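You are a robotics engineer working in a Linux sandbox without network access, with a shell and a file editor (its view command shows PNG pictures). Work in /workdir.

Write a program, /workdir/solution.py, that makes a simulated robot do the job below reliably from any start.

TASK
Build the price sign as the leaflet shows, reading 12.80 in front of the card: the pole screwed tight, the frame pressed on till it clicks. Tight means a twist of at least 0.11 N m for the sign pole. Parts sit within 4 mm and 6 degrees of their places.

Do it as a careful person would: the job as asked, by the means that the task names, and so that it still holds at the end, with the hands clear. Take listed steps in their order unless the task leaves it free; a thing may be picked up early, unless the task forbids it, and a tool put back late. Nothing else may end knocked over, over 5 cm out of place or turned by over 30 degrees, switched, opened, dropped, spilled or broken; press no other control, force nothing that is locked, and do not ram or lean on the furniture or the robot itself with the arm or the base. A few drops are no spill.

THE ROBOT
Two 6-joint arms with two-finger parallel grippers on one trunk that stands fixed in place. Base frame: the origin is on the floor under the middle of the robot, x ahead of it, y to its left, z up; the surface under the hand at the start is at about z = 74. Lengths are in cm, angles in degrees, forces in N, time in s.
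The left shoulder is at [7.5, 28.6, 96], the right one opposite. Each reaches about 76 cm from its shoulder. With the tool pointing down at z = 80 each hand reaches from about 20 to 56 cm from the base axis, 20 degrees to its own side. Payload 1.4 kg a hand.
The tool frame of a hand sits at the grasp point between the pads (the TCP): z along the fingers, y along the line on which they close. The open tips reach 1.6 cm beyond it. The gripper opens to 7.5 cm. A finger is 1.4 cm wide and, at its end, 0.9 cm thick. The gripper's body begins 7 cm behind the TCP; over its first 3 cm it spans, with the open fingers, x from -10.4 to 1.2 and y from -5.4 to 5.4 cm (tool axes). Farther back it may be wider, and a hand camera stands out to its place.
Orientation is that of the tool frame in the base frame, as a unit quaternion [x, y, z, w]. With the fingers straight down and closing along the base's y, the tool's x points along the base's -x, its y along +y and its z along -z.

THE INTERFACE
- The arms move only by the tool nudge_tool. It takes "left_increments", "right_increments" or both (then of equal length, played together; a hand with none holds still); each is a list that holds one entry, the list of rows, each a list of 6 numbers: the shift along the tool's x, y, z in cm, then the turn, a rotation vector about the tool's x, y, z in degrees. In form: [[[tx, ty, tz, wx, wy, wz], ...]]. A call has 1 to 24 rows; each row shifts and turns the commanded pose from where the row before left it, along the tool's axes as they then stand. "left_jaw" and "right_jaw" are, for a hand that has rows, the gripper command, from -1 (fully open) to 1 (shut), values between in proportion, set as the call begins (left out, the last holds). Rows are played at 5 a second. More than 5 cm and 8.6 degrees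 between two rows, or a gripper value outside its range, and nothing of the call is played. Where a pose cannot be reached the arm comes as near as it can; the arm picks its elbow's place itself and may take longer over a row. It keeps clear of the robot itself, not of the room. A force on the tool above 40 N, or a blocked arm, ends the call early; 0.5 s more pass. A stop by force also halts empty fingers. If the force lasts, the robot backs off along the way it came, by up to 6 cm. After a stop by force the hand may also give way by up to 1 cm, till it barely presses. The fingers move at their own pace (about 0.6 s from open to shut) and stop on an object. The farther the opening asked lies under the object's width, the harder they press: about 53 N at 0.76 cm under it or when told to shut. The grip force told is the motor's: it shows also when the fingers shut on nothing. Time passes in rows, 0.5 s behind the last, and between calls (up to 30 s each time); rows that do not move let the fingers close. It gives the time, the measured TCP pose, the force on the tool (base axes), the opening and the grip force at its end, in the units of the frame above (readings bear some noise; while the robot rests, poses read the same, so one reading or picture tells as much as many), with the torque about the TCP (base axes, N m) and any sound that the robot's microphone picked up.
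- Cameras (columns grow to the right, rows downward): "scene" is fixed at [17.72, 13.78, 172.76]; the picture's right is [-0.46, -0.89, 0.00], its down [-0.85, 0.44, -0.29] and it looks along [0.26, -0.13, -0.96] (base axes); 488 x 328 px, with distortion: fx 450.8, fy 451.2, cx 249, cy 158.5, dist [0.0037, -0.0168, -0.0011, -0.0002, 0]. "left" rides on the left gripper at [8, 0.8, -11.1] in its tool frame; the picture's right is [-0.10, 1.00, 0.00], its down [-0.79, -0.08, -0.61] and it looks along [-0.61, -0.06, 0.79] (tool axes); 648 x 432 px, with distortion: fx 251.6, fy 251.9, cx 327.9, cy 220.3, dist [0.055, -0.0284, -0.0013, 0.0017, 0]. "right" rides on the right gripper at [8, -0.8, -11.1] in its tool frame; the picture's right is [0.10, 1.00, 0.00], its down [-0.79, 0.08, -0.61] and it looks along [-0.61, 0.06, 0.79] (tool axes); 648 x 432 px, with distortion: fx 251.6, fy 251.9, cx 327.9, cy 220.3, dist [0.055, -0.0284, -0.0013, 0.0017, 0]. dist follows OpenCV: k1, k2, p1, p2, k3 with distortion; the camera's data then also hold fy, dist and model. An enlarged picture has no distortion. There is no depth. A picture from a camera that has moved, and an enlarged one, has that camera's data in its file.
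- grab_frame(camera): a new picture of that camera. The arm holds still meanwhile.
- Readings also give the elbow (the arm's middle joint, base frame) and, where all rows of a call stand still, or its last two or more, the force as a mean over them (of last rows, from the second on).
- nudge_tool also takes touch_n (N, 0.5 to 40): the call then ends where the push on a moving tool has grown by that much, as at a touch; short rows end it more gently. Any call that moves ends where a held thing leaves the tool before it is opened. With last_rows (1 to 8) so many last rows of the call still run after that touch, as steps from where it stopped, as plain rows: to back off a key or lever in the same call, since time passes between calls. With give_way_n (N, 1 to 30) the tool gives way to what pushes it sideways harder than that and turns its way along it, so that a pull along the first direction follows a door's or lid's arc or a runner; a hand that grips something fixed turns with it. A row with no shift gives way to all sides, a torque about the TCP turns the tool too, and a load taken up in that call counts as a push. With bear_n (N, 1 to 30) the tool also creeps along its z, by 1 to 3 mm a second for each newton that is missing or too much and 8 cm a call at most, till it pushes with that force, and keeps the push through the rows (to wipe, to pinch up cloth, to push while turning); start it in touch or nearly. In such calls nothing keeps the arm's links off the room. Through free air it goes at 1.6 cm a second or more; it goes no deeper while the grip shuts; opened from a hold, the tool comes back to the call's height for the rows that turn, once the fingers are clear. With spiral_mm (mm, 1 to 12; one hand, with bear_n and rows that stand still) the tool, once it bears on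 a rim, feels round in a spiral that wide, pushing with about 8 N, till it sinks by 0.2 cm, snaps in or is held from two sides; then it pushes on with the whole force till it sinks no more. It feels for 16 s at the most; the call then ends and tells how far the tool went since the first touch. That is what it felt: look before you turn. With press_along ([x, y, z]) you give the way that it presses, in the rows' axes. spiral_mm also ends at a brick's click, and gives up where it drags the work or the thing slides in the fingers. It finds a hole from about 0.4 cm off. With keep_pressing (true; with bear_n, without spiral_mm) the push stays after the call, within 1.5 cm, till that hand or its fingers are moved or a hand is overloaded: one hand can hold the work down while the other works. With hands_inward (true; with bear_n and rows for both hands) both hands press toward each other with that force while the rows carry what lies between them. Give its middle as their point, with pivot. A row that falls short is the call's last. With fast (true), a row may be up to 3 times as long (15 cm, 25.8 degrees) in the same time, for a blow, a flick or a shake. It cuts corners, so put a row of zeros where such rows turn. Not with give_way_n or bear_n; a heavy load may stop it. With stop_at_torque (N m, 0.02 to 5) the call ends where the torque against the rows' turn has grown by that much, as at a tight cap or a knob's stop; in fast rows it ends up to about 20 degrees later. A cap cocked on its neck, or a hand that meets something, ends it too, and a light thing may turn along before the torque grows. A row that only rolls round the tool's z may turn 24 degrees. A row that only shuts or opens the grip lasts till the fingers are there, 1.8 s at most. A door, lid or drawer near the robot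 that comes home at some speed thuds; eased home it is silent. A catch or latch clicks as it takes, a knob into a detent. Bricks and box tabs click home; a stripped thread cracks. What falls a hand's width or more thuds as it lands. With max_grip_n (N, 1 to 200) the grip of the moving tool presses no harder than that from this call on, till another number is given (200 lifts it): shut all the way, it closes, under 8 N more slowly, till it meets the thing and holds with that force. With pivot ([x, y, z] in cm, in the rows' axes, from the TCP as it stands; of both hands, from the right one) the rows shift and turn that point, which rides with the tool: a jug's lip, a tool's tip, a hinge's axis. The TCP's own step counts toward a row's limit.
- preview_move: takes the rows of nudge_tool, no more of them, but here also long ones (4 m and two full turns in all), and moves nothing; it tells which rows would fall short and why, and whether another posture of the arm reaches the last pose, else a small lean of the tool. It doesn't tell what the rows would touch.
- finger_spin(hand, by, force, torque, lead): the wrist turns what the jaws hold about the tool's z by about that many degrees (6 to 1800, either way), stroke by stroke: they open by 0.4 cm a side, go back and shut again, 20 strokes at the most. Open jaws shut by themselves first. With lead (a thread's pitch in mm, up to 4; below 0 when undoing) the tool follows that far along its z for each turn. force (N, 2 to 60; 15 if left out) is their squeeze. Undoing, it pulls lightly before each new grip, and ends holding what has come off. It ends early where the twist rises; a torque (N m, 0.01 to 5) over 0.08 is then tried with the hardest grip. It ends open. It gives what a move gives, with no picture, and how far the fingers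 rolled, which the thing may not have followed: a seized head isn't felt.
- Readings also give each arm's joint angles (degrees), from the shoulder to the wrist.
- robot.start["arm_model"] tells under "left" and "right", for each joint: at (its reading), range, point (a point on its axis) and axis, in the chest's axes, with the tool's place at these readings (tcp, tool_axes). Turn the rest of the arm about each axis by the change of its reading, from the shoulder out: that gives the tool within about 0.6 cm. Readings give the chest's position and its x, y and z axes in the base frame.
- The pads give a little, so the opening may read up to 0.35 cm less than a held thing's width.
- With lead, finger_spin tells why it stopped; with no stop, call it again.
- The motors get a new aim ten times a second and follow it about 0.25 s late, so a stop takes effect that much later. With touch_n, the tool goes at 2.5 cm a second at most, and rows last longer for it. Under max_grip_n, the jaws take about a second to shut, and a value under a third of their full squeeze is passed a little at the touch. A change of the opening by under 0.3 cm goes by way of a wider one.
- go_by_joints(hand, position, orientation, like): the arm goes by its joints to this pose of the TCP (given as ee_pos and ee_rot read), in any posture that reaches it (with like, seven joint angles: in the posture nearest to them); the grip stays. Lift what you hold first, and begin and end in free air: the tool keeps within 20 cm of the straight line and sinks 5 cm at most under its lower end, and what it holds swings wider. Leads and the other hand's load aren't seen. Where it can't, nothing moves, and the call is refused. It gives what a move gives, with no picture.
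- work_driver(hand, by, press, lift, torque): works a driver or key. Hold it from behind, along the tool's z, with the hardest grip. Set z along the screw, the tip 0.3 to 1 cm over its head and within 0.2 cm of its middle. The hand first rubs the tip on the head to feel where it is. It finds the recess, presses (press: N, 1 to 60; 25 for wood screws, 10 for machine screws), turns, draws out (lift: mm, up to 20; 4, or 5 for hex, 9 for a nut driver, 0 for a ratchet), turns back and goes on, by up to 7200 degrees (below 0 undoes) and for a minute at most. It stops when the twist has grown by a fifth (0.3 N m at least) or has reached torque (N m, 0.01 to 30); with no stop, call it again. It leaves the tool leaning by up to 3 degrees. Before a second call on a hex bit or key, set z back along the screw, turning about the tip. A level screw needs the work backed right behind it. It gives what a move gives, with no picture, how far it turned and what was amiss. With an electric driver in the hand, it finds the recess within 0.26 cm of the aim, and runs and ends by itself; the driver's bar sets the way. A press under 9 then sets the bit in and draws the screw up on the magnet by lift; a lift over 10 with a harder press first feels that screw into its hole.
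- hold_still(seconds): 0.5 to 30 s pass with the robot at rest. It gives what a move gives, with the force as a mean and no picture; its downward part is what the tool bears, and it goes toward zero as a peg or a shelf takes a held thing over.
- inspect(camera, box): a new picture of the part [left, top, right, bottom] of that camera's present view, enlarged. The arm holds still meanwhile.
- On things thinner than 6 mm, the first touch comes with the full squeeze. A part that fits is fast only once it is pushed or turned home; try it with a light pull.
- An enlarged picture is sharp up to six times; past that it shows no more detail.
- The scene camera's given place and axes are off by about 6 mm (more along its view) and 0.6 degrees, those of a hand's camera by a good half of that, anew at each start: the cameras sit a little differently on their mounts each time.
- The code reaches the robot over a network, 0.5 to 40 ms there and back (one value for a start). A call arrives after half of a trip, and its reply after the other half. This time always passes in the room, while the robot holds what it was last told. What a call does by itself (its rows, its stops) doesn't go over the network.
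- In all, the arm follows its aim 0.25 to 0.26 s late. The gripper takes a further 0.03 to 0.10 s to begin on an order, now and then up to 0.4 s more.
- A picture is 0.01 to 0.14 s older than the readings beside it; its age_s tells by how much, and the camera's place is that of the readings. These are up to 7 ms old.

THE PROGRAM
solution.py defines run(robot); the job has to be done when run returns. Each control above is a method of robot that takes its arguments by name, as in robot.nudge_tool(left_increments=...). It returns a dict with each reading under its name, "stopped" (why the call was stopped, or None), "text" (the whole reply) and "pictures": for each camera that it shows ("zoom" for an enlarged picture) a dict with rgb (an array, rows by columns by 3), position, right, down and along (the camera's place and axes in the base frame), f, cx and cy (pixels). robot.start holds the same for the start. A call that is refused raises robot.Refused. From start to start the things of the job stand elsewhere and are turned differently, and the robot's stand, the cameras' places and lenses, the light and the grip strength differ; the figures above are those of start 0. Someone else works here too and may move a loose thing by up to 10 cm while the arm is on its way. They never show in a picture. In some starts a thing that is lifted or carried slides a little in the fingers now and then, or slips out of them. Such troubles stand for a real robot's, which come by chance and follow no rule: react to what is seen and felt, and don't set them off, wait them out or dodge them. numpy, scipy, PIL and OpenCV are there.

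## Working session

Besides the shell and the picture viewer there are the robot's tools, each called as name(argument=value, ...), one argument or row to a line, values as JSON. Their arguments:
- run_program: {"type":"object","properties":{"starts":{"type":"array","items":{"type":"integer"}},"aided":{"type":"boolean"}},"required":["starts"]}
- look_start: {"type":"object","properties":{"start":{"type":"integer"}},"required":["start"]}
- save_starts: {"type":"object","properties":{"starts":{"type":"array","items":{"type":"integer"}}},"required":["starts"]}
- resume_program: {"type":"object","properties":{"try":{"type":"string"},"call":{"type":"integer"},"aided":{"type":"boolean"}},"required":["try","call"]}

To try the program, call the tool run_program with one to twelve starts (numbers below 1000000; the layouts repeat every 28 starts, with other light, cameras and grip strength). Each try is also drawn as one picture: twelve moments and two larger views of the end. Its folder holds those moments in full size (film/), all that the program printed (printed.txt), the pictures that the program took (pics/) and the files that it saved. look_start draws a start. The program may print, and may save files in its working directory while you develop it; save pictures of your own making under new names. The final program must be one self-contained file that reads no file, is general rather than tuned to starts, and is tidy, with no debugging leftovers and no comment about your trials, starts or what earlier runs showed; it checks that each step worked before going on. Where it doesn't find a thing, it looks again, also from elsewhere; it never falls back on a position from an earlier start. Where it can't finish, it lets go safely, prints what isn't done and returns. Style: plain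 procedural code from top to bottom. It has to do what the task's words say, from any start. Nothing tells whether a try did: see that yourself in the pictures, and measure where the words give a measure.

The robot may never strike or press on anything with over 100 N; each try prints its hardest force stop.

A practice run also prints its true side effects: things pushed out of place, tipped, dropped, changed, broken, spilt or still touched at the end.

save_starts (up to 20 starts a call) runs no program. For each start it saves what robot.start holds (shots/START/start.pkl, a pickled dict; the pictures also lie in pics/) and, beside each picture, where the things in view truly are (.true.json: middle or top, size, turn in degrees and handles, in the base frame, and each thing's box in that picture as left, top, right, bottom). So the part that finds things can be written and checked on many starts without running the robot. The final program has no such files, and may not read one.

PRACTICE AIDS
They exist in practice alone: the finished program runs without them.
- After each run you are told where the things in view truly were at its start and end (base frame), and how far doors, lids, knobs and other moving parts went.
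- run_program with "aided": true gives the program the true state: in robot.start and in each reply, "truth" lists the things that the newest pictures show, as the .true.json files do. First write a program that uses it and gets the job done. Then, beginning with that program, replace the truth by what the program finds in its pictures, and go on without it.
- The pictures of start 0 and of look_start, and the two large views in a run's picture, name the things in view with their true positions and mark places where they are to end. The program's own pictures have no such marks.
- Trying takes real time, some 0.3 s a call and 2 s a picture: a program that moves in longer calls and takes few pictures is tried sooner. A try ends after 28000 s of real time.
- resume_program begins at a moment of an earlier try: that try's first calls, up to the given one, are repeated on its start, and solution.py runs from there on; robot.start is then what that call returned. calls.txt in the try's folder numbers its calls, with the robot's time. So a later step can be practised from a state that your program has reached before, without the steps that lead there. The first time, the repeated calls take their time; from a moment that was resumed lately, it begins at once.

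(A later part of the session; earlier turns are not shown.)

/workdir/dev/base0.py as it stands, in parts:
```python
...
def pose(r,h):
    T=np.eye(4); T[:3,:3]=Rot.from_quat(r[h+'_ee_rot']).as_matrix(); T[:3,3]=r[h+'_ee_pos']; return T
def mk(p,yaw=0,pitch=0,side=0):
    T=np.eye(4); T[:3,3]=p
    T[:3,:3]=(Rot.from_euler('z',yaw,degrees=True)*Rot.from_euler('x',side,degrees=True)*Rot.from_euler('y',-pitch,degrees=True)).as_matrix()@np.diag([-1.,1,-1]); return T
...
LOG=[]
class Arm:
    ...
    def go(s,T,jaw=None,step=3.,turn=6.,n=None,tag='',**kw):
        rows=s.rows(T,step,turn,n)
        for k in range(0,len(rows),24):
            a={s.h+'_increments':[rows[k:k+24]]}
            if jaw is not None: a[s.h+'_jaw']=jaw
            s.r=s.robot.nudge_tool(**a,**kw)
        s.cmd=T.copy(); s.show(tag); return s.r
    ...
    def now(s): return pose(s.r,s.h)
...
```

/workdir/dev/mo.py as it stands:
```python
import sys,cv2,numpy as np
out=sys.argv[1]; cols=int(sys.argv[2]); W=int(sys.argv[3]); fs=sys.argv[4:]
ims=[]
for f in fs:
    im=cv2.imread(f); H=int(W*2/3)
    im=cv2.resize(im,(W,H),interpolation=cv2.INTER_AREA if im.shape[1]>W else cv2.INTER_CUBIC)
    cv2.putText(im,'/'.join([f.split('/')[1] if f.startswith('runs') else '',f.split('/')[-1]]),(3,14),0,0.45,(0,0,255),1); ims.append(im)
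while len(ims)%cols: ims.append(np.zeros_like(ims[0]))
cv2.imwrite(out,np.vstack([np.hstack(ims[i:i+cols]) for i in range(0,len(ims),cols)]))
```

```bash
cd /workdir; d=$(ls -d runs/* | tail -1); ls $d $d/pics | head -30; cat $d/printed.txt | cut -c1-600; head -5 $d/calls.txt
```

```text
runs/005_start0:
calls.txt
film
film.png
log.pkl
pics
printed.txt
solution.py

runs/005_start0/pics:
000_left.json
000_left.png
000_right.json
000_right.png
000_scene.json
000_scene.png
051_left.json
051_left.png
<class 'list'> [{'name': 'number one tile', 'centre': [40.9, -19.6, 77.6], 'size': [3.4, 0.6, 6.2], 'yaw': -94.0, 'tilt': 0, 'foot_top_z': [74.5, 80.7]}, {'name': 'number two tile', 'centre': [33.6, -21.7, 77.6], 'size': [3.4, 0.6, 6.2], 'yaw': -94.0, 'tilt': 0, 'foot_top_z': [74.5, 80.7]}, {'name': 'number eight tile', 'centre': [34.7, -6.1, 77.6], 'size': [3.4, 0.6, 6.2], 'yaw': -94.0, 'tilt': 0, 'foot_top_z':
zero l t0.8 cmd [ 26.32   7.25 100.79] err [0. 0. 0. 0. 0. 0.] F [-0.6, 0.0, 0.4] gap 7.48 0.0  
clock: 0.8
left_ee_pos: [26.32, 7.25, 100.79]
left_ee_rot: [0.001, 1.0, -0.006, 0.001]
left_force: [-0.6, 0.0, 0.4]
left_mean force: [0.05, -0.1, -0.04]
left_wrist_torque: [-0.03, 0.0, 0.01]
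left_finger_gap: 7.48
left_grip_force: 0.0
left_joint angles: [42.4, 14.0, 0.0, 82.5, 83.0, 89.6, 42.3]
left_elbow: [12.21, 24.42, 121.78]
right_ee_pos: [29.46, -15.87, 101.54]
right_ee_rot: [0.002, 1.0, 0.004, 0.002]
right_force: [-0.2, -1.1, 0.5]
right_mean force: [-0.44, -0.64, -0.2]
right_wrist_torque: [-0.03, 0.04, 0.04]
right_finger_gap: 7.48
right_grip_force: 0.1
right_joint angles: [26.7, 8.9, 0.0, 86.9, 83.8, 89.7, 26.9]
right_elbow: [11.33, -27.22, 121.8]
left joints allow a turn about the tool's z of: [170.0, -70.0]
chest position: [-0.0, -0.0, 95.99]
chest axes: [[1.0, 0.0, 0.0], [0.0, 1.0, 0.0], [0.0, 0.0, 1.0]]
['stopped', 'text', 'clock', 'left_ee_pos', 'left_ee_rot', 'left_force', 'left_mean force', 'left_wrist_torque', 'left_finger_gap', 'left_grip_force', 'left_joint angles', 'left_elbow', 'right_ee_pos', 'right_ee_rot', 'right_force', 'right_mean force', 'right_wrist_torque', 'right_finger_gap', 'right_grip_force', 'right_joint angles', 'right_elbow', "left joints allow a turn about the tool's z of", 'chest position', 'chest axes', 'truth', 'pictures']
zero l t1.6 cmd [ 26.32   7.25 100.79] err [0. 0. 0. 0. 0. 0.] F [-0.5, -0.3, 0.6] gap 7.48 0.1  
go l t3.3 cmd [40. 10. 92.] err [-0.16  0.08  0.12 -0.23  0.11  0.  ] F [-6.2, 2.4, -1.3] gap 7.48 0.1  
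zero l t4.0 cmd [40. 10. 92.] err [-0.06 -0.02  0.14 -0.23  0.    0.  ] F [-3.1, 1.6, 0.3] gap 7.48 0.1  
zero l t4.7 cmd [40. 10. 92.] err [-0.06 -0.02  0.14 -0.23  0.    0.  ] F [-2.4, 1.9, 0.5] gap 7.48 0.2  
zero l t5.5 cmd [40. 10. 92.] err [-0.05 -0.02  0.14 -0.23 -0.11  0.  ] F [-2.2, 1.5, -0.8] gap 7.48 0.0  
ax0 l t6.2 cmd [40.1 10.  92. ] err [-0.13  0.    0.15 -0.34 -0.11  0.  ] F [-2.1, 1.2, -0.8] gap 7.48 0.0  
ax0 l t6.9 cmd [40.2 10.  92. ] err [-0.06 -0.02  0.16 -0.34 -0.11  0.  ] F [-10.8, 5.4, -2.5] gap 7.48 0.1  
ax0 l t7.7 cmd [40.3 10.  92. ] err [-0.   -0.13  0.06 -0.34 -0.34  0.  ] F [-2.9, 1.5, -1.3] gap 7.48 0.0  
ax0 l t8.4 cmd [40.4 10.  92. ] err [ 0.04 -0.13  0.11 -0.34 -0.34  0.11] F [-4.8, 2.2, -0.7] gap 7.48 0.1  
ax0 l t9.1 cmd [40.5 10.  92. ] err [ 0.01 -0.14  0.12 -0.34 -0.34  0.11] F [-3.6, 0.7, -0.3] gap 7.48 0.0  
ax0 l t9.8 cmd [40.6 10.  92. ] err [-0.03 -0.08  0.13 -0.34 -0.34  0.11] F [-5.7, 1.7, -2.1] gap 7.48 0.1  
ax0 l t10.6 cmd [40.5 10.  92. ] err [ 0.15 -0.12  0.16 -0.46 -0.46  0.11] F [-1.4, -0.8, -1.2] gap 7.48 0.1  
ax0 l t11.3 cmd [40.4 10.  92. ] err [ 0.22 -0.15  0.16 -0.46 -0.34  0.  ] F [1.1, -1.9, 0.4] gap 7.48 0.1  
ax0 l t12.0 cmd [40.3 10.  92. ] err [ 0.07 -0.07 -0.07 -0.11  0.23  0.  ] F [1.9, -0.7, 0.8] gap 7.48 0.0  
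ax0 l t12.7 cmd [40.2 10.  92. ] err [-0.04  0.01 -0.22  0.    0.46  0.  ] F [7.9, -4.2, 2.1] gap 7.48 0.0  
ax0 l t13.5 cmd [40.1 10.  92. ] err [ 0.03  0.03 -0.24  0.11  0.57  0.  ] F [3.0, -1.8, 0.0] gap 7.48 0.0  
ax0 l t14.2 cmd [40. 10. 92.] err [ 0.    0.02 -0.25  0.11  0.57 -0.11] F [2.1, -2.1, -0.4] gap 7.48 0.1  
ax1 l t14.9 cmd [40.  10.1 92. ] err [-0.04  0.11 -0.24  0.11  0.57  0.11] F [6.5, -3.0, 1.5] gap 7.48 0.1  
ax1 l t15.7 cmd [40.  10.2 92. ] err [-0.09  0.02 -0.25  0.23  0.69  0.11] F [2.5, -2.3, -0.1] gap 7.48 0.0  
ax1 l t16.4 cmd [40.  10.3 92. ] err [-0.08 -0.07 -0.25  0.23  0.69  0.11] F [2.7, -1.7, 0.3] gap 7.48 0.0  
ax1 l t17.1 cmd [40.  10.4 92. ] err [-0.13 -0.06 -0.17  0.11  0.57  0.11] F [1.9, -1.3, 0.5] gap 7.48 0.0  
ax1 l t17.8 cmd [40.  10.5 92. ] err [-0.21 -0.05 -0.2   0.11  0.57  0.11] F [-0.8, 0.6, -0.1] gap 7.48 0.0  
ax1 l t18.6 cmd [40.  10.6 92. ] err [-0.15 -0.08 -0.18  0.11  0.57  0.11] F [0.1, -1.1, -0.4] gap 7.48 0.1  
ax1 l t19.3 cmd [40.  10.5 92. ] err [-0.16  0.01 -0.18  0.11  0.57  0.11] F [0.3, -0.4, -0.2] gap 7.48 0.1  
ax1 l t20.0 cmd [40.  10.4 92. ] err [-0.18  0.07 -0.18  0.11  0.57  0.  ] F [-0.6, -0.6, -0.2] gap 7.48 0.0  
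ax1 l t20.8 cmd [40.  10.3 92. ] err [-0.13  0.08 -0.1   0.11  0.46  0.  ] F [-5.5, 2.0, -1.3] gap 7.48 0.1  
ax1 l t21.5 cmd [40.  10.2 92. ] err [-0.09  0.1  -0.06  0.    0.34 -0.11] F [-1.4, 1.5, -1.6] gap 7.48 0.0  
ax1 l t22.2 cmd [40.  10.1 92. ] err [ 0.    0.06  0.04 -0.23  0.   -0.11] F [5.9, -2.7, 0.9] gap 7.48 0.0  
ax1 l t22.9 cmd [40. 10. 92.] err [-0.05  0.09  0.06 -0.23  0.   -0.11] F [-2.0, 2.0, -0.9] gap 7.48 0.0  
ax2 l t23.7 cmd [40.  10.  92.1] err [ 0.15  0.11  0.16 -0.34 -0.34  0.  ] F [4.3, -1.3, 0.7] gap 7.48 0.0  
ax2 l t24.4 cmd [40.  10.  92.2] err [ 0.03  0.06  0.05 -0.34 -0.11  0.  ] F [-0.6, 0.8, -0.9] gap 7.48 0.1  
ax2 l t25.1 cmd [40.  10.  92.3] err [ 0.03  0.06 -0.05 -0.34 -0.11  0.  ] F [-1.4, 0.9, -0.1] gap 7.48 0.1  
ax2 l t25.9 cmd [40.  10.  92.4] err [ 0.08  0.05  0.01 -0.34 -0.23 -0.11] F [-2.2, 0.3, -0.5] gap 7.48 0.1  
ax2 l t26.6 cmd [40.  10.  92.5] err [ 0.01  0.09 -0.07 -0.23 -0.11 -0.11] F [-1.0, 0.2, -0.9] gap 7.48 0.0  
ax2 l t27.3 cmd [40.  10.  92.6] err [ 0.02  0.09 -0.08 -0.34 -0.11 -0.11] F [-2.3, 1.3, -0.7] gap 7.48 0.1  
ax2 l t28.0 cmd [40.  10.  92.5] err [ 0.03  0.08  0.   -0.34 -0.11 -0.11] F [-4.4, 2.5, -1.2] gap 7.48 0.1  
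ax2 l t28.8 cmd [40.  10.  92.4] err [ 0.07  0.11  0.11 -0.34 -0.23  0.  ] F [-1.2, 0.3, -0.8] gap 7.48 0.0  
ax2 l t29.5 cmd [40.  10.  92.3] err [ 0.08  0.05  0.2  -0.34 -0.23  0.  ] F [1.2, -0.7, 0.3] gap 7.48 0.0  
ax2 l t30.2 cmd [40.  10.  92.2] err [ 0.08  0.02  0.27 -0.34 -0.23 -0.11] F [-0.5, 0.6, 1.8] gap 7.48 0.2  
ax2 l t30.9 cmd [40.  10.  92.1] err [ 0.07  0.03  0.38 -0.34 -0.23  0.  ] F [1.0, 0.2, -0.1] gap 7.48 0.1  
ax2 l t31.7 cmd [40. 10. 92.] err [ 0.01  0.11  0.2  -0.23  0.    0.  ] F [2.8, -1.4, 1.7] gap 7.48 0.1  
31.113317728042603
hold l t34.2 cmd [40. 10. 92.] err [-0.02  0.11  0.18 -0.23  0.11  0.  ] F [2.1, 0.6, 1.3] gap 7.48 0.1  
clock: 34.2
left_ee_pos: [39.98, 10.11, 92.18]
left_ee_rot: [0.0, 1.0, -0.002, -0.001]
left_force: [2.1, 0.6, 1.3]
left_mean force: [0.67, -0.2, 0.56]
left_wrist_torque: [0.0, 0.01, -0.05]
left_finger_gap: 7.48
left_grip_force: 0.1
left_joint angles: [27.3, 37.3, 0.0, 68.3, 74.5, 89.8, 27.3]
left_elbow: [22.04, 21.3, 117.1]
right_ee_pos: [29.46, -15.86, 101.54]
right_ee_rot: [0.001, 1.0, 0.004, 0.002]
right_force: [-0.3, -0.4, -0.4]
right_mean force: [0.02, -0.18, 0.13]
right_wrist_torque: [0.0, -0.02, 0.0]
right_finger_gap: 7.48
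right_grip_force: 0.1
right_joint angles: [26.7, 8.9, 0.0, 86.9, 83.8, 89.7, 26.9]
right_elbow: [11.33, -27.22, 121.8]
chest position: [-0.0, -0.0, 95.99]
chest axes: [[1.0, 0.0, 0.0], [0.0, 1.0, 0.0], [0.0, 0.0, 1.0]]
{'stopped': None, 'text': 'left hand would fall short: row 1 (row 1: joint 4 at its end (1 is at the shoulder); short by 24.1 cm and 0.0 degrees; no clear posture reaches the last pose from here)', 'left hand would fall short': 'row 1 (row 1: joint 4 at its end (1 is at the shoulder); short by 24.1 cm and 0.0 degrees; no clear posture reaches the last pose from here)', 'truth': [{'name': 'number one tile', 'centre': [40.9, -19.6, 77.6], 'size': [3.4, 0.6, 6.2], 'yaw': -94.0, 'tilt': 0, 'foot_top_z': [74.5, 80.7]}, {'name': 'number two tile', 'centre': [33.6, -21.7, 77.6], 'size': [3.4, 0.6, 6.
taken ['stopped', 'text', 'taken', 'truth', 'pictures']
joints l t35.1 cmd [38. 12. 90.] err [-0.02 -0.09 -0.14  0.    0.34  0.  ] F [8.5, -6.0, 1.1] gap 7.48 0.1  
clock: 35.1
left_ee_pos: [37.98, 11.91, 89.86]
left_ee_rot: [0.0, 1.0, 0.0, -0.003]
left_force: [8.5, -6.0, 1.1]
left_wrist_torque: [0.02, 0.12, 0.09]
left_finger_gap: 7.48
left_grip_force: 0.1
left_joint angles: [26.4, 31.9, 0.0, 82.3, 66.2, 89.8, 26.4]
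left_elbow: [20.28, 22.86, 118.48]
right_ee_pos: [29.45, -15.84, 101.54]
right_ee_rot: [0.001, 1.0, 0.004, 0.002]
right_force: [-1.0, -1.2, 0.2]
right_wrist_torque: [-0.01, 0.02, 0.01]
right_finger_gap: 7.48
right_grip_force: 0.0
right_joint angles: [26.8, 8.9, 0.0, 86.9, 83.8, 89.7, 26.9]
right_elbow: [11.33, -27.22, 121.8]
chest position: [-0.0, -0.0, 95.99]
chest axes: [[1.0, 0.0, 0.0], [0.0, 1.0, 0.0], [0.0, 0.0, 1.0]]
zero l t35.9 cmd [38. 12. 90.] err [-0.1  -0.07 -0.17  0.11  0.46  0.11] F [2.6, -1.5, 0.5] gap 7.48 0.1  
1 0.8 s nudge_tool
2 1.6 s nudge_tool
3 3.3 s nudge_tool
4 4.0 s nudge_tool
5 4.7 s nudge_tool
```

```bash
cd /workdir && cat >> dev/base0.py <<'E'
def camT(p):
    T=np.eye(4); M=np.c_[p['right'],p['down'],p['along']]; u,_,v=np.linalg.svd(M); T[:3,:3]=u@v; T[:3,3]=p['position']; return T
def mount(robot,h):
    return np.linalg.inv(pose(robot.start,h))@camT(robot.start['pictures'][h])
def pix(p,T,X):
    q=(np.asarray(X,float)-T[:3,3])@T[:3,:3]; x=q[:2]/q[2]; r2=x@x; k=p['dist']
    x=x*(1+k[0]*r2+k[1]*r2*r2); return x*p['f']+[p['cx'],p['cy']],q[2]
PICS=[]
def snap(robot,cam,arm,X=None,half=None,tag='',aspect=1.5):
    p0=robot.start['pictures'][cam]; H,W=p0['rgb'].shape[:2]
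    if X is None:
        r=robot.grab_frame(camera=cam); p=r['pictures'][cam]
    else:
        T=camT(p0) if cam=='scene' else arm.now()@mount(robot,cam)
        u,z=pix(p0,T,X); s=max(p0['f']*half/z,W/12/aspect)
        b=[int(max(0,u[0]-s*aspect)),int(max(0,u[1]-s)),int(min(W,u[0]+s*aspect)),int(min(H,u[1]+s))]
        try: r=robot.inspect(camera=cam,box=b)
        except robot.Refused as e: print('refused',b,e); return
        p=r['pictures']['zoom']
    PICS.append(dict(p,tag=tag,cam=cam,read={k:v for k,v in arm.r.items() if k!='pictures'} if arm else None,truth=r.get('truth')))
    return p
def dump():
    pickle.dump((LOG,PICS),open('log.pkl','wb'))
E
cat dev/base0.py > solution.py; cat >> solution.py <<'E'
def run(robot):
    L=Arm(robot,'left'); R=Arm(robot,'right')
    R.go(mk([30,-40,95]),tag='away')
    fr=np.array([50.5,27.6,78]); pole=np.array([35.7,26.3,81]); foot=np.array([43.1,5.5,76])
    L.go(mk([36,10,95]));
    snap(robot,'left',L,tag='full')
    L.go(mk([40,6,84])); snap(robot,'left',L,tag='full'); snap(robot,'left',L,foot,7,tag='foot'); snap(robot,'left',L,foot,2,tag='foot')
    L.go(mk([40,6,82],pitch=30)); snap(robot,'left',L,tag='full'); snap(robot,'left',L,foot,2,tag='foot')
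    L.go(mk([40,10,92])); L.go(mk([36,26.3,91])); snap(robot,'left',L,tag='full'); snap(robot,'left',L,pole,6,tag='pole'); snap(robot,'left',L,pole+[0,0,4],2,tag='pole')
    L.go(mk([50,27,91],yaw=20)); snap(robot,'left',L,tag='full'); snap(robot,'left',L,fr,7,tag='frame');snap(robot,'left',L,fr,3,tag='frame')
    L.go(mk([50,27,88],yaw=111)); snap(robot,'left',L,tag='full'); snap(robot,'left',L,fr,7,tag='frame');snap(robot,'left',L,fr,3,tag='frame')
    L.go(mk([50,27,92],yaw=0)); L.go(mk([30,45,95]))
    for X,hf in [(fr,7),(foot,5),([37.7,-14.2,77],9),([48.8,-16.7,80],8)]: snap(robot,'scene',None,X,hf,tag='scene')
    th=np.array([37.7,-14.2,77])
    R.go(mk([36,-14,92])); snap(robot,'right',R,tag='full'); snap(robot,'right',R,th,8,tag='tiles')
    R.go(mk([35,-8,87],yaw=90)); snap(robot,'right',R,tag='full'); snap(robot,'right',R,[34.7,-6.1,78],4,tag='tiles')
    R.go(mk([35,-8,87],yaw=90),jaw=0.6); snap(robot,'right',R,tag='full')
    R.go(mk([35,-8,87],yaw=90),jaw=1); snap(robot,'right',R,tag='full')
    dump()
E
```

```text
(no output)
```

run_program(
  starts=[0],
  aided=true,
)

```text
start 0: the program ran to its end; ended at 31 s after 39 calls; force stops 0; side effects: none; picture: runs/006_start0/film.png
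truly, at the start (base frame, cm): number one tile middle [40.9, -19.6, 77.6], turned -94.0 degrees; number two tile middle [33.6, -21.7, 77.6], turned -94.0 degrees; number eight tile middle [34.7, -6.1, 77.6], turned -94.0 degrees; number zero tile middle [41.7, -9.3, 77.6], turned -94.0 degrees; rice wine card middle [48.8, -16.7, 80.5], turned -94.0 degrees; sign pole middle [35.7, 26.3, 80.4], turned -87.0 degrees; number frame middle [50.5, 27.6, 77.0], turned 111.0 degrees; number five tile middle [33.9, -16.5, 77.6], turned -94.0 degrees; number three tile middle [34.3, -11.3, 77.6], turned -94.0 degrees; number nine tile middle [41.3, -14.4, 77.6], turned -94.0 degrees; tile holder middle [37.7, -14.2, 75.0], turned -94.0 degrees; sign foot middle [43.1, 5.5, 75.6], turned -90.0 degrees; card holder middle [48.9, -16.7, 75.2], turned -94.0 degrees; peg board middle [40.7, 26.6, 75.2], turned -87.0 degrees; display hook middle [34.4, -45.1, 78.7], turned -90.0 degrees; display hook middle [34.4, -50.5, 78.7], turned -90.0 degrees
truly, at the end (base frame, cm): number one tile middle [40.9, -19.6, 77.6], turned -94.0 degrees; number two tile middle [33.6, -21.7, 77.6], turned -94.0 degrees; number eight tile middle [34.7, -6.1, 77.6], turned -94.0 degrees; number zero tile middle [41.7, -9.3, 77.6], turned -94.0 degrees; rice wine card middle [48.8, -16.7, 80.5], turned -94.0 degrees; sign pole middle [35.7, 26.3, 80.4], turned -87.0 degrees; number frame middle [50.5, 27.6, 77.0], turned 111.0 degrees; number three tile middle [34.3, -11.3, 77.6], turned -94.0 degrees; number five tile middle [33.9, -16.5, 77.6], turned -94.0 degrees; number nine tile middle [41.3, -14.4, 77.6], turned -94.0 degrees; tile holder middle [37.7, -14.2, 75.0], turned -94.0 degrees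; card holder middle [48.9, -16.7, 75.2], turned -94.0 degrees; sign foot middle [43.1, 5.5, 75.6], turned -90.0 degrees; peg board middle [40.7, 26.6, 75.2], turned -87.0 degrees; folded t-shirt middle [30.0, 67.4, 75.0], turned -91.0 degrees; display hook middle [34.4, -45.1, 78.7], turned -90.0 degrees
away r t2.4 cmd [ 30. -40.  95.] err [-0.3   0.02 -0.02 -0.34  0.34 -0.23] F [-4.8, 0.7, -1.4] gap 7.48 0.1  
 l t3.8 cmd [36. 10. 95.] err [-0.23 -0.06  0.14 -0.11  0.11 -0.23] F [-2.4, 1.9, -0.7] gap 7.48 0.1  
 l t5.3 cmd [40.  6. 84.] err [-0.12  0.2   0.2  -0.23  0.23 -0.11] F [-6.5, 5.0, 0.0] gap 7.48 0.1  
 l t7.0 cmd [40.  6. 82.] err [-0.07  0.14 -0.26  0.11  0.71  0.03] F [4.0, -2.5, -0.8] gap 7.48 0.1  
 l t8.6 cmd [40. 10. 92.] err [ 0.01 -0.03  0.11 -0.11 -0.69  0.34] F [2.7, -2.8, 0.0] gap 7.48 0.0  
 l t10.3 cmd [36.  26.3 91. ] err [-0.08  0.14 -0.08  0.46  0.34 -0.11] F [5.5, -2.6, 1.0] gap 7.48 0.0  
 l t12.2 cmd [50. 27. 91.] err [-0.21  0.   -0.29  0.01  0.58 -0.3 ] F [3.9, -0.9, -0.2] gap 7.48 0.0  
 l t16.1 cmd [50. 27. 88.] err [-0.2   0.16 -0.31 -0.15  0.8   0.1 ] F [-6.1, -0.2, -1.1] gap 7.48 0.0  
 l t20.6 cmd [50. 27. 92.] err [ 2.07 -0.1  -0.14 -0.34 -5.16  0.23] F [-8.4, 0.2, -4.6] gap 7.48 0.1  
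 l t23.1 cmd [30. 45. 95.] err [-0.19  0.01 -0.06  0.34  0.92  0.11] F [3.3, 1.5, 2.1] gap 7.48 0.1  
 r t25.5 cmd [ 36. -14.  92.] err [ 0.05 -0.02  0.03  0.46 -0.34 -0.11] F [-5.9, -3.1, -1.7] gap 7.48 0.0  
 r t29.2 cmd [35. -8. 87.] err [-0.03 -0.08  0.18  0.08  0.08 -0.32] F [-1.5, -1.8, 0.1] gap 7.48 0.0  
 r t30.4 cmd [35. -8. 87.] err [-0.01 -0.11  0.17  0.    0.16 -0.32] F [-1.3, -0.7, -0.5] gap 1.43 0.0  
 r t31.3 cmd [35. -8. 87.] err [-0.01 -0.09  0.17  0.08  0.08 -0.32] F [-1.0, -1.4, 0.1] gap 0.01 41.1
```

```bash
cd /workdir; d=$(ls -d runs/* | tail -1); ls $d/pics/*.png | xargs -n1 basename | tr '\n' ' '; python3 dev/mo.py dev/a.png 3 600 $(ls $d/pics/*.png | tail -n +4 | head -15);  python3 dev/mo.py dev/b.png 3 600 $(ls $d/pics/*.png | tail -n +19)
```

```text
000_left.png 000_right.png 000_scene.png 003_left.png 006_left.png 007_zoom.png 008_zoom.png 010_left.png 011_zoom.png 014_left.png 015_zoom.png 017_zoom.png 019_left.png 020_zoom.png 021_zoom.png 024_left.png 025_zoom.png 026_zoom.png 030_zoom.png 031_zoom.png 032_zoom.png 033_zoom.png 035_right.png 036_zoom.png 039_right.png 040_zoom.png 042_right.png 044_right.png 
```

View /workdir/dev/a.png

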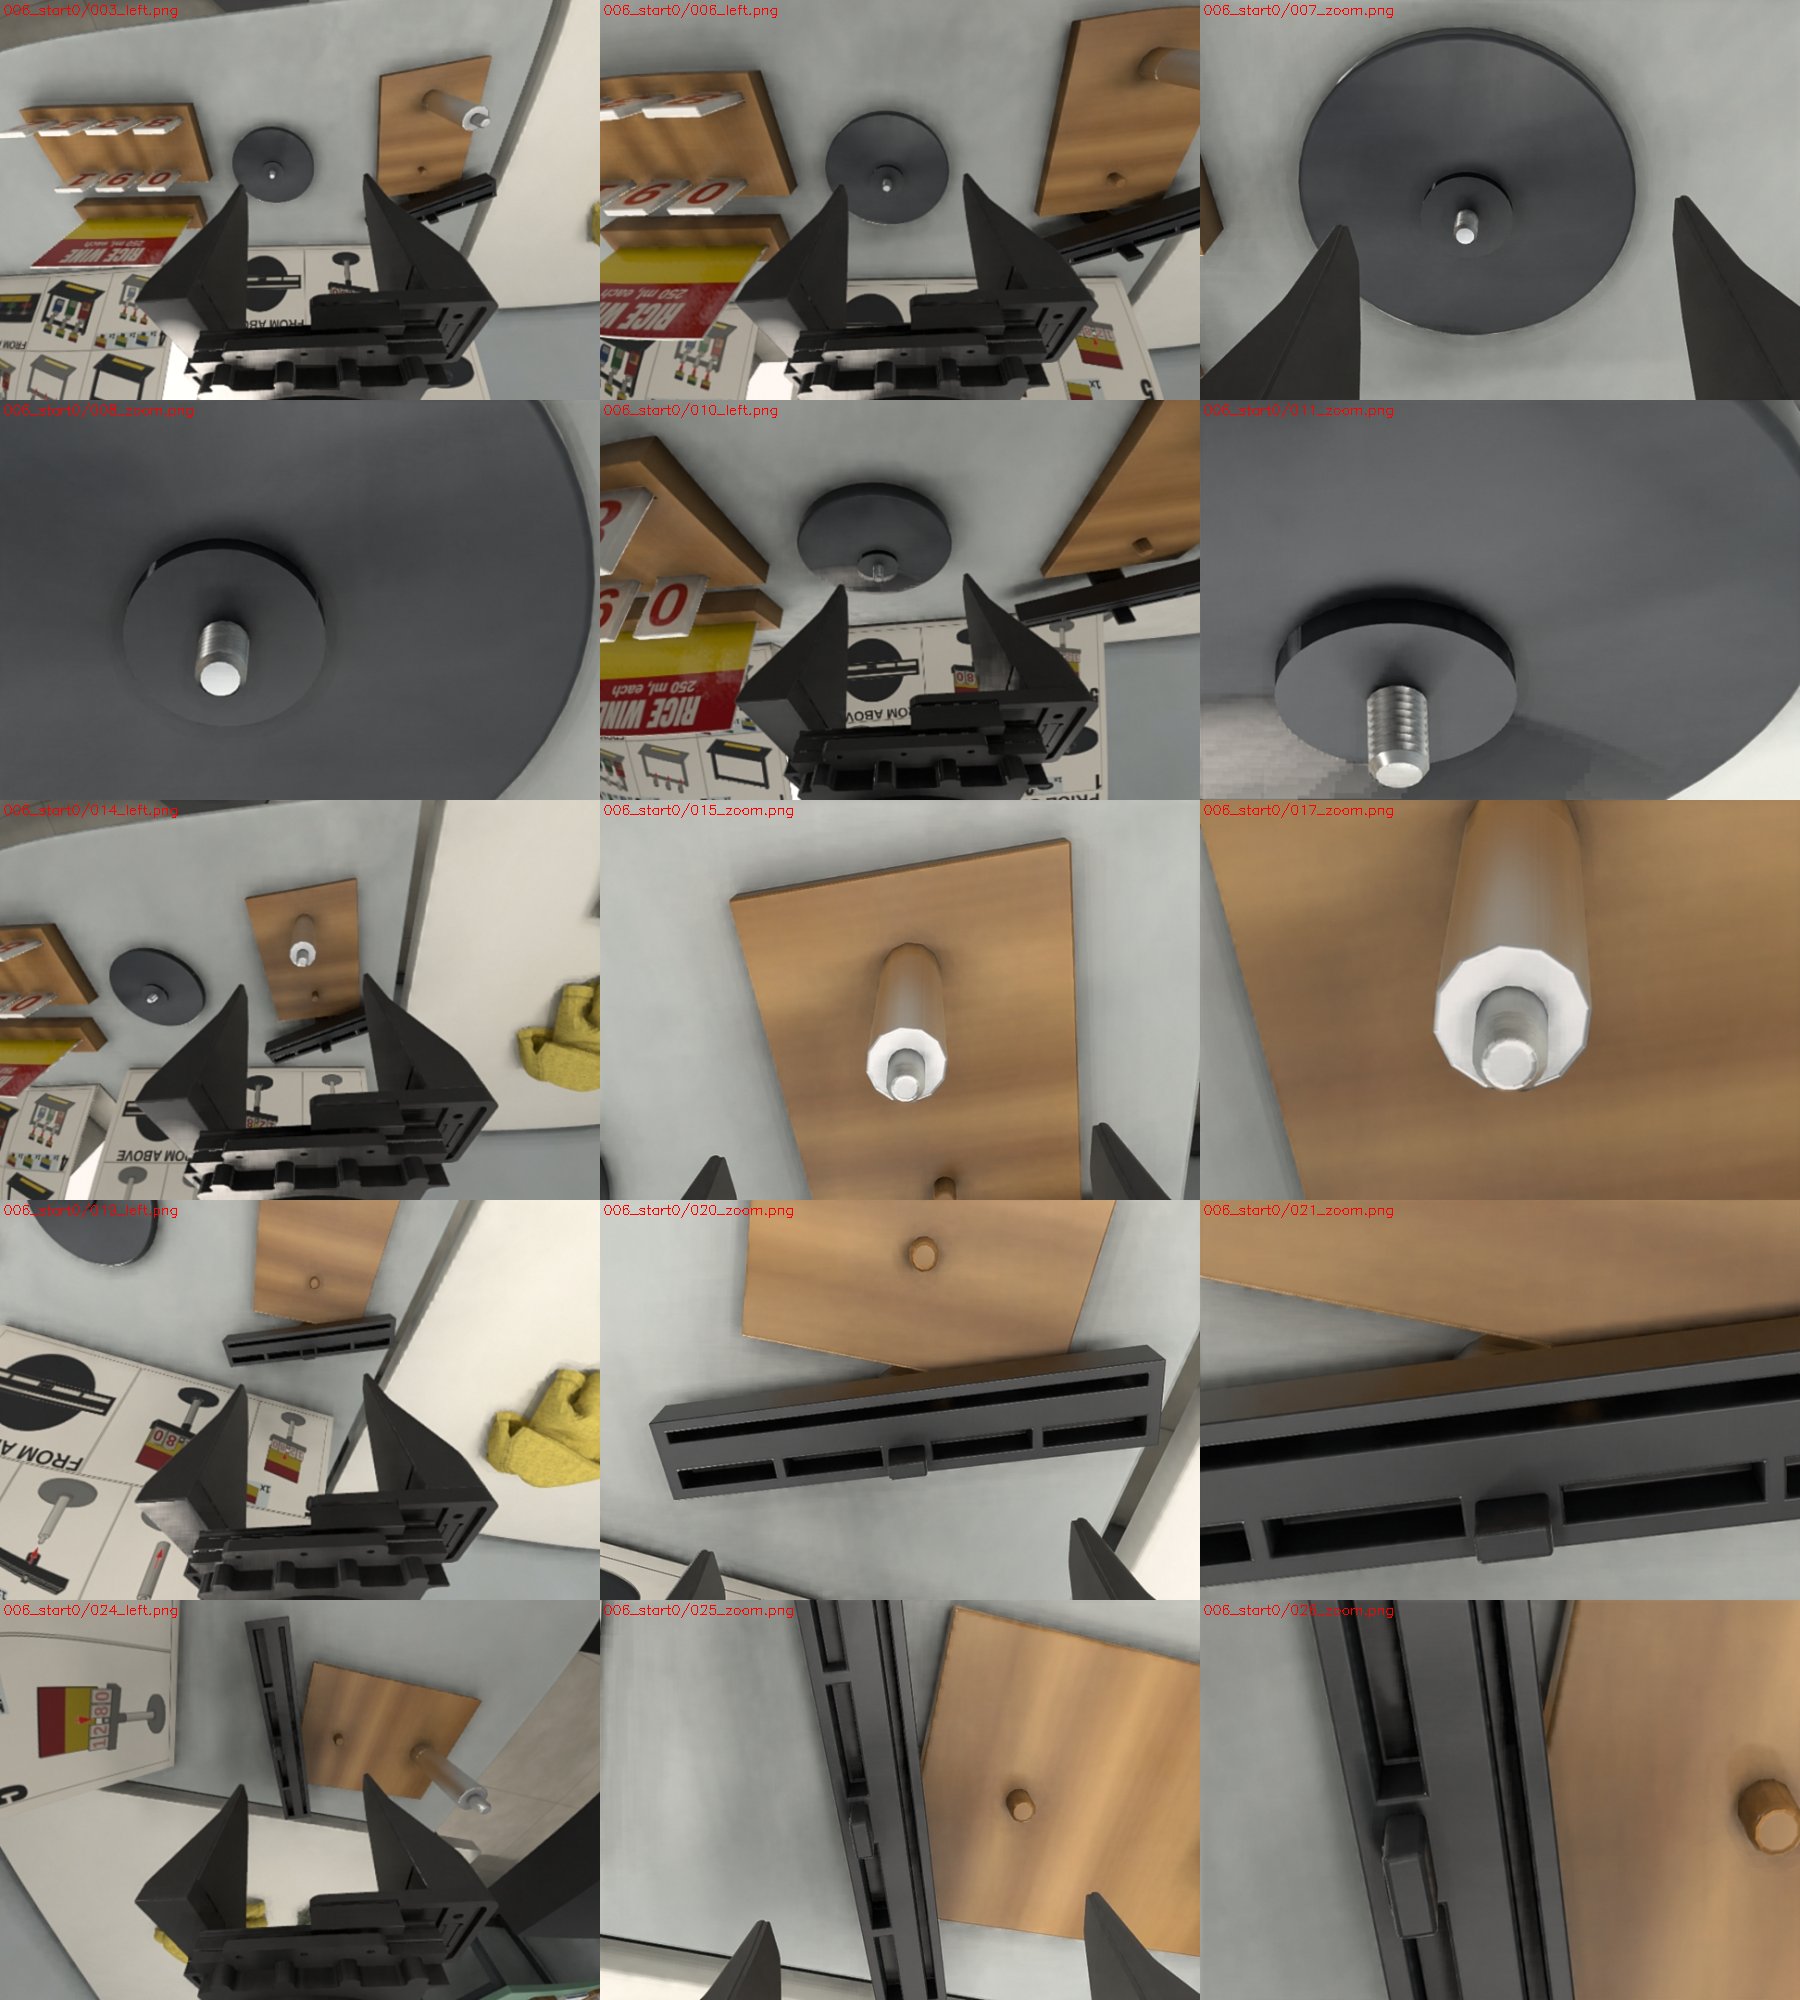

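View /workdir/dev/b.png

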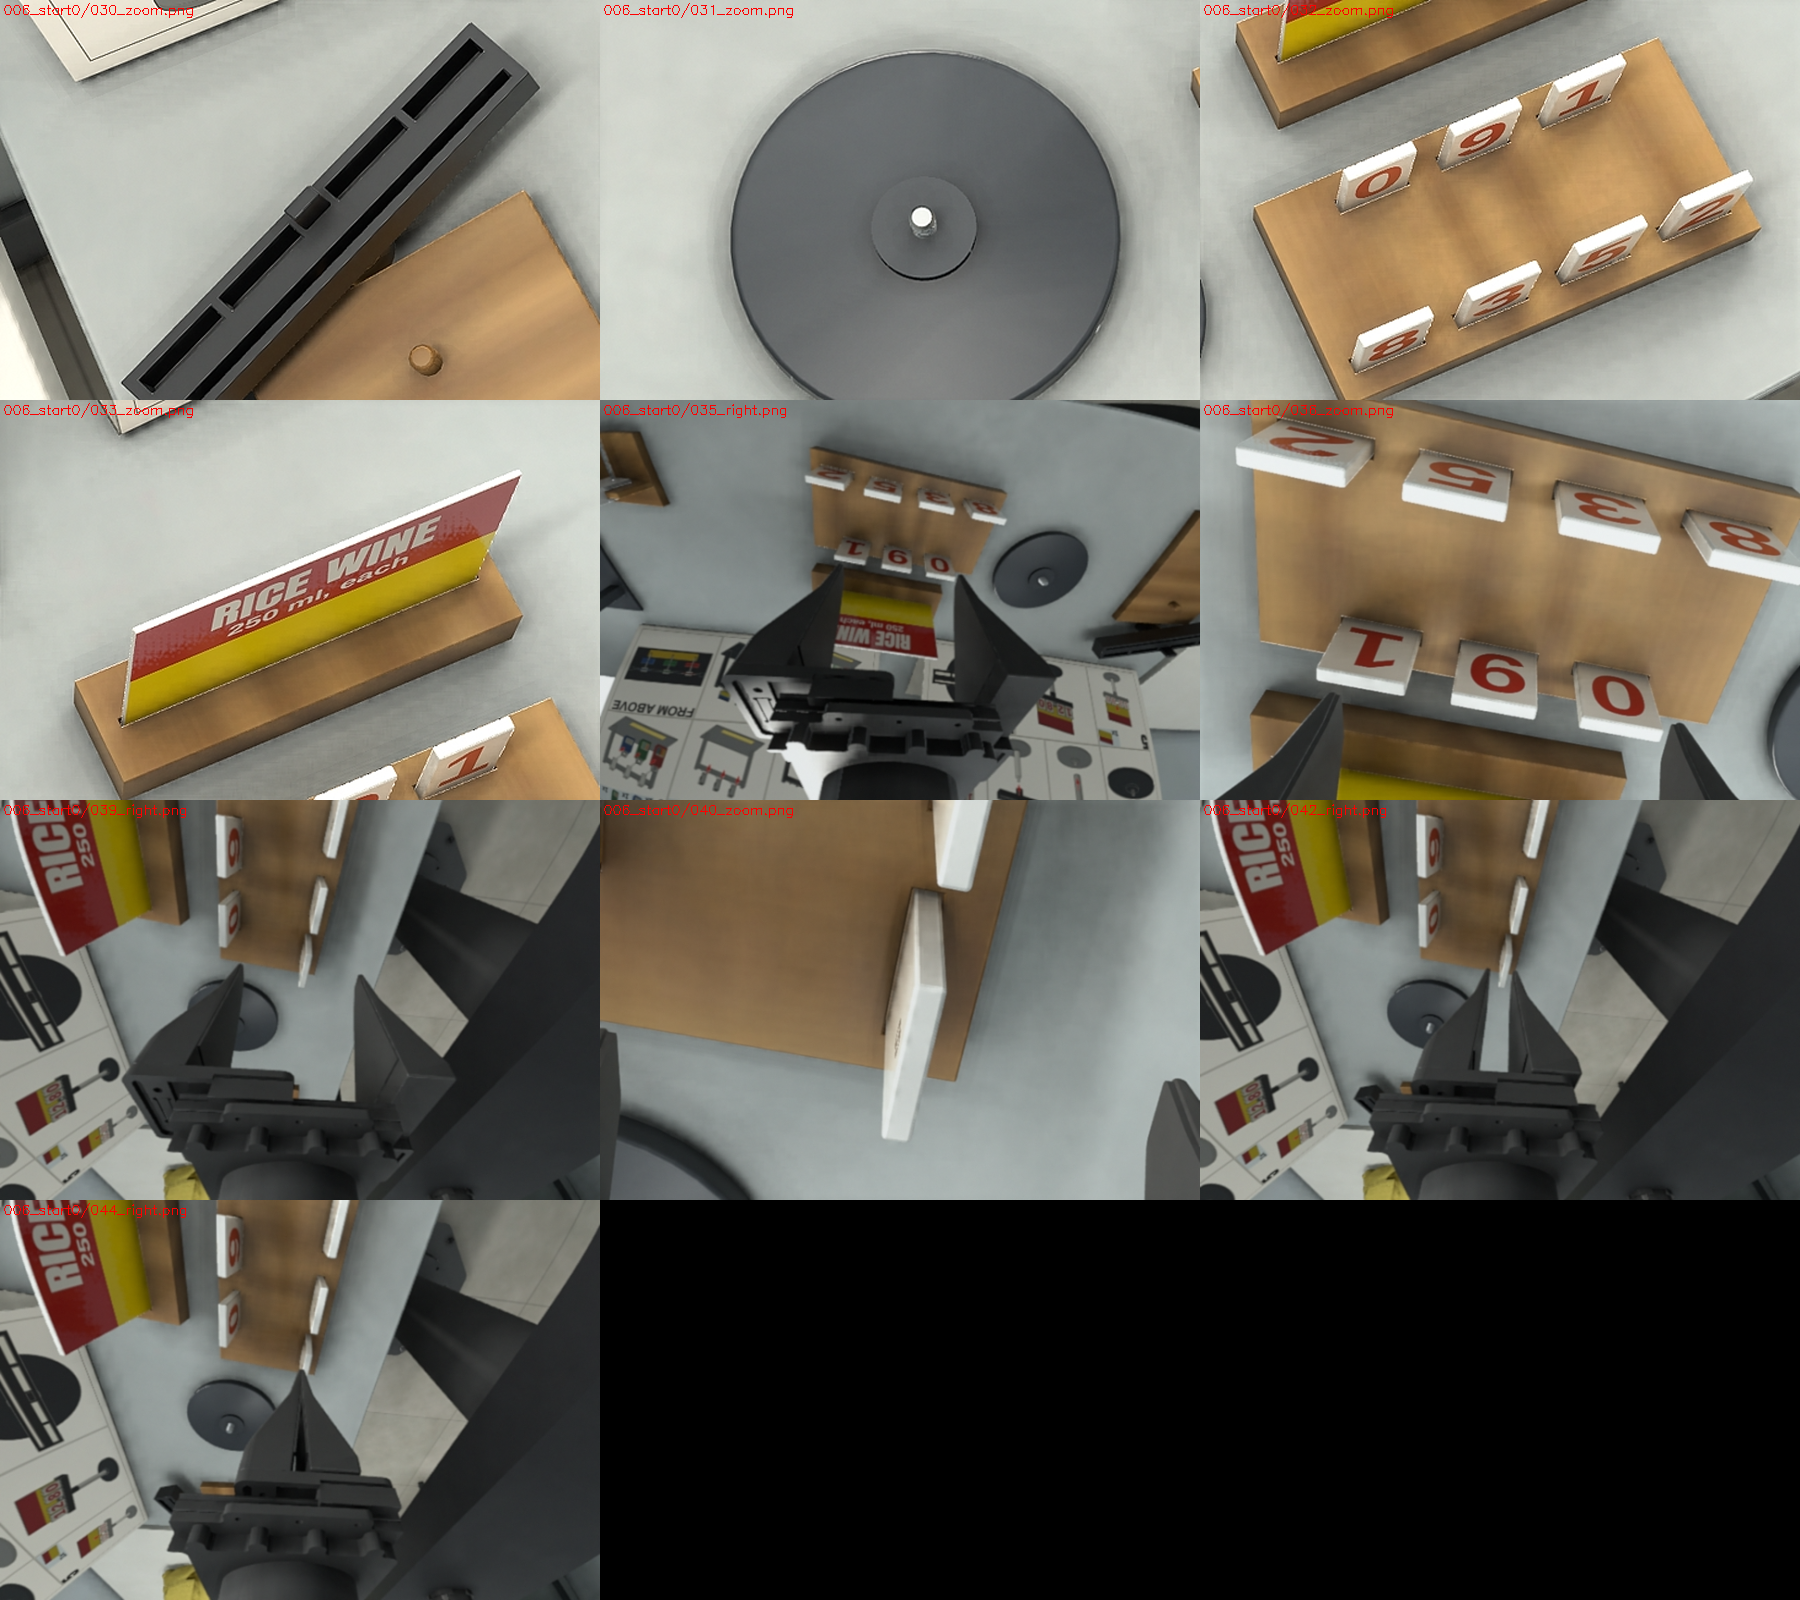

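```bash
cd /workdir && cat > dev/rect.py <<'E'
import sys,pickle,numpy as np,cv2
sys.path.insert(0,'dev')
from base0 import *
LOG,P=pickle.load(open('runs/006_start0/log.pkl','rb'))
for i,p in enumerate(P): print(i,p['tag'],p['cam'],p['rgb'].shape,round(p['f']))
def rect(p,c,yaw,z,w,h,s):
    T=camT(p); a=np.radians(yaw); X=np.array([np.cos(a),np.sin(a),0]); Y=np.array([-np.sin(a),np.cos(a),0])
    u,v=np.meshgrid(np.arange(-w*s/2,w*s/2)/s,-np.arange(-h*s/2,h*s/2)/s)
    W=np.array([c[0],c[1],z])+u[...,None]*X+v[...,None]*Y
    q=(W-T[:3,3])@T[:3,:3]
    im=cv2.remap(p['rgb'],(q[...,0]/q[...,2]*p['f']+p['cx']).astype('f4'),(q[...,1]/q[...,2]*p['f']+p['cy']).astype('f4'),cv2.INTER_CUBIC)
    return (255*(im/255.)**0.6).astype('u1')[:,:,::-1].copy()
a=rect(P[15],[50.5,27.6],111,78.9,22,7,70)
cv2.imwrite('dev/a.png',a)
E
python3 dev/rect.py; python3 - <<'E'
import cv2,numpy as np
a=cv2.imread('/workdir/dev/a.png')
b=cv2.imread('/workdir/runs/006_start0/pics/020_zoom.png')[120:380]; b=cv2.resize((255*(b/255.)**0.6).astype('u1'),None,fx=1540/648,fy=1540/648,interpolation=cv2.INTER_CUBIC)
cv2.imwrite('/workdir/dev/a.png',np.vstack([a,b]))
E
```

```text
0 full left (432, 648, 3) 252
1 full left (432, 648, 3) 252
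2 foot left (436, 648, 3) 690
3 foot left (436, 648, 3) 1512
4 full left (432, 648, 3) 252
5 foot left (436, 648, 3) 1514
6 full left (432, 648, 3) 252
7 pole left (436, 648, 3) 776
8 pole left (436, 648, 3) 1514
9 full left (432, 648, 3) 252
10 frame left (436, 648, 3) 755
11 frame left (436, 648, 3) 1517
12 full left (432, 648, 3) 252
13 frame left (436, 648, 3) 668
14 frame left (436, 648, 3) 1516
15 scene scene (327, 488, 3) 2244
16 scene scene (327, 488, 3) 2717
17 scene scene (327, 488, 3) 1804
18 scene scene (327, 488, 3) 2037
19 full right (432, 648, 3) 252
20 tiles right (436, 648, 3) 725
21 full right (432, 648, 3) 252
22 tiles right (436, 648, 3) 1204
23 full right (432, 648, 3) 252
24 full right (432, 648, 3) 252
```

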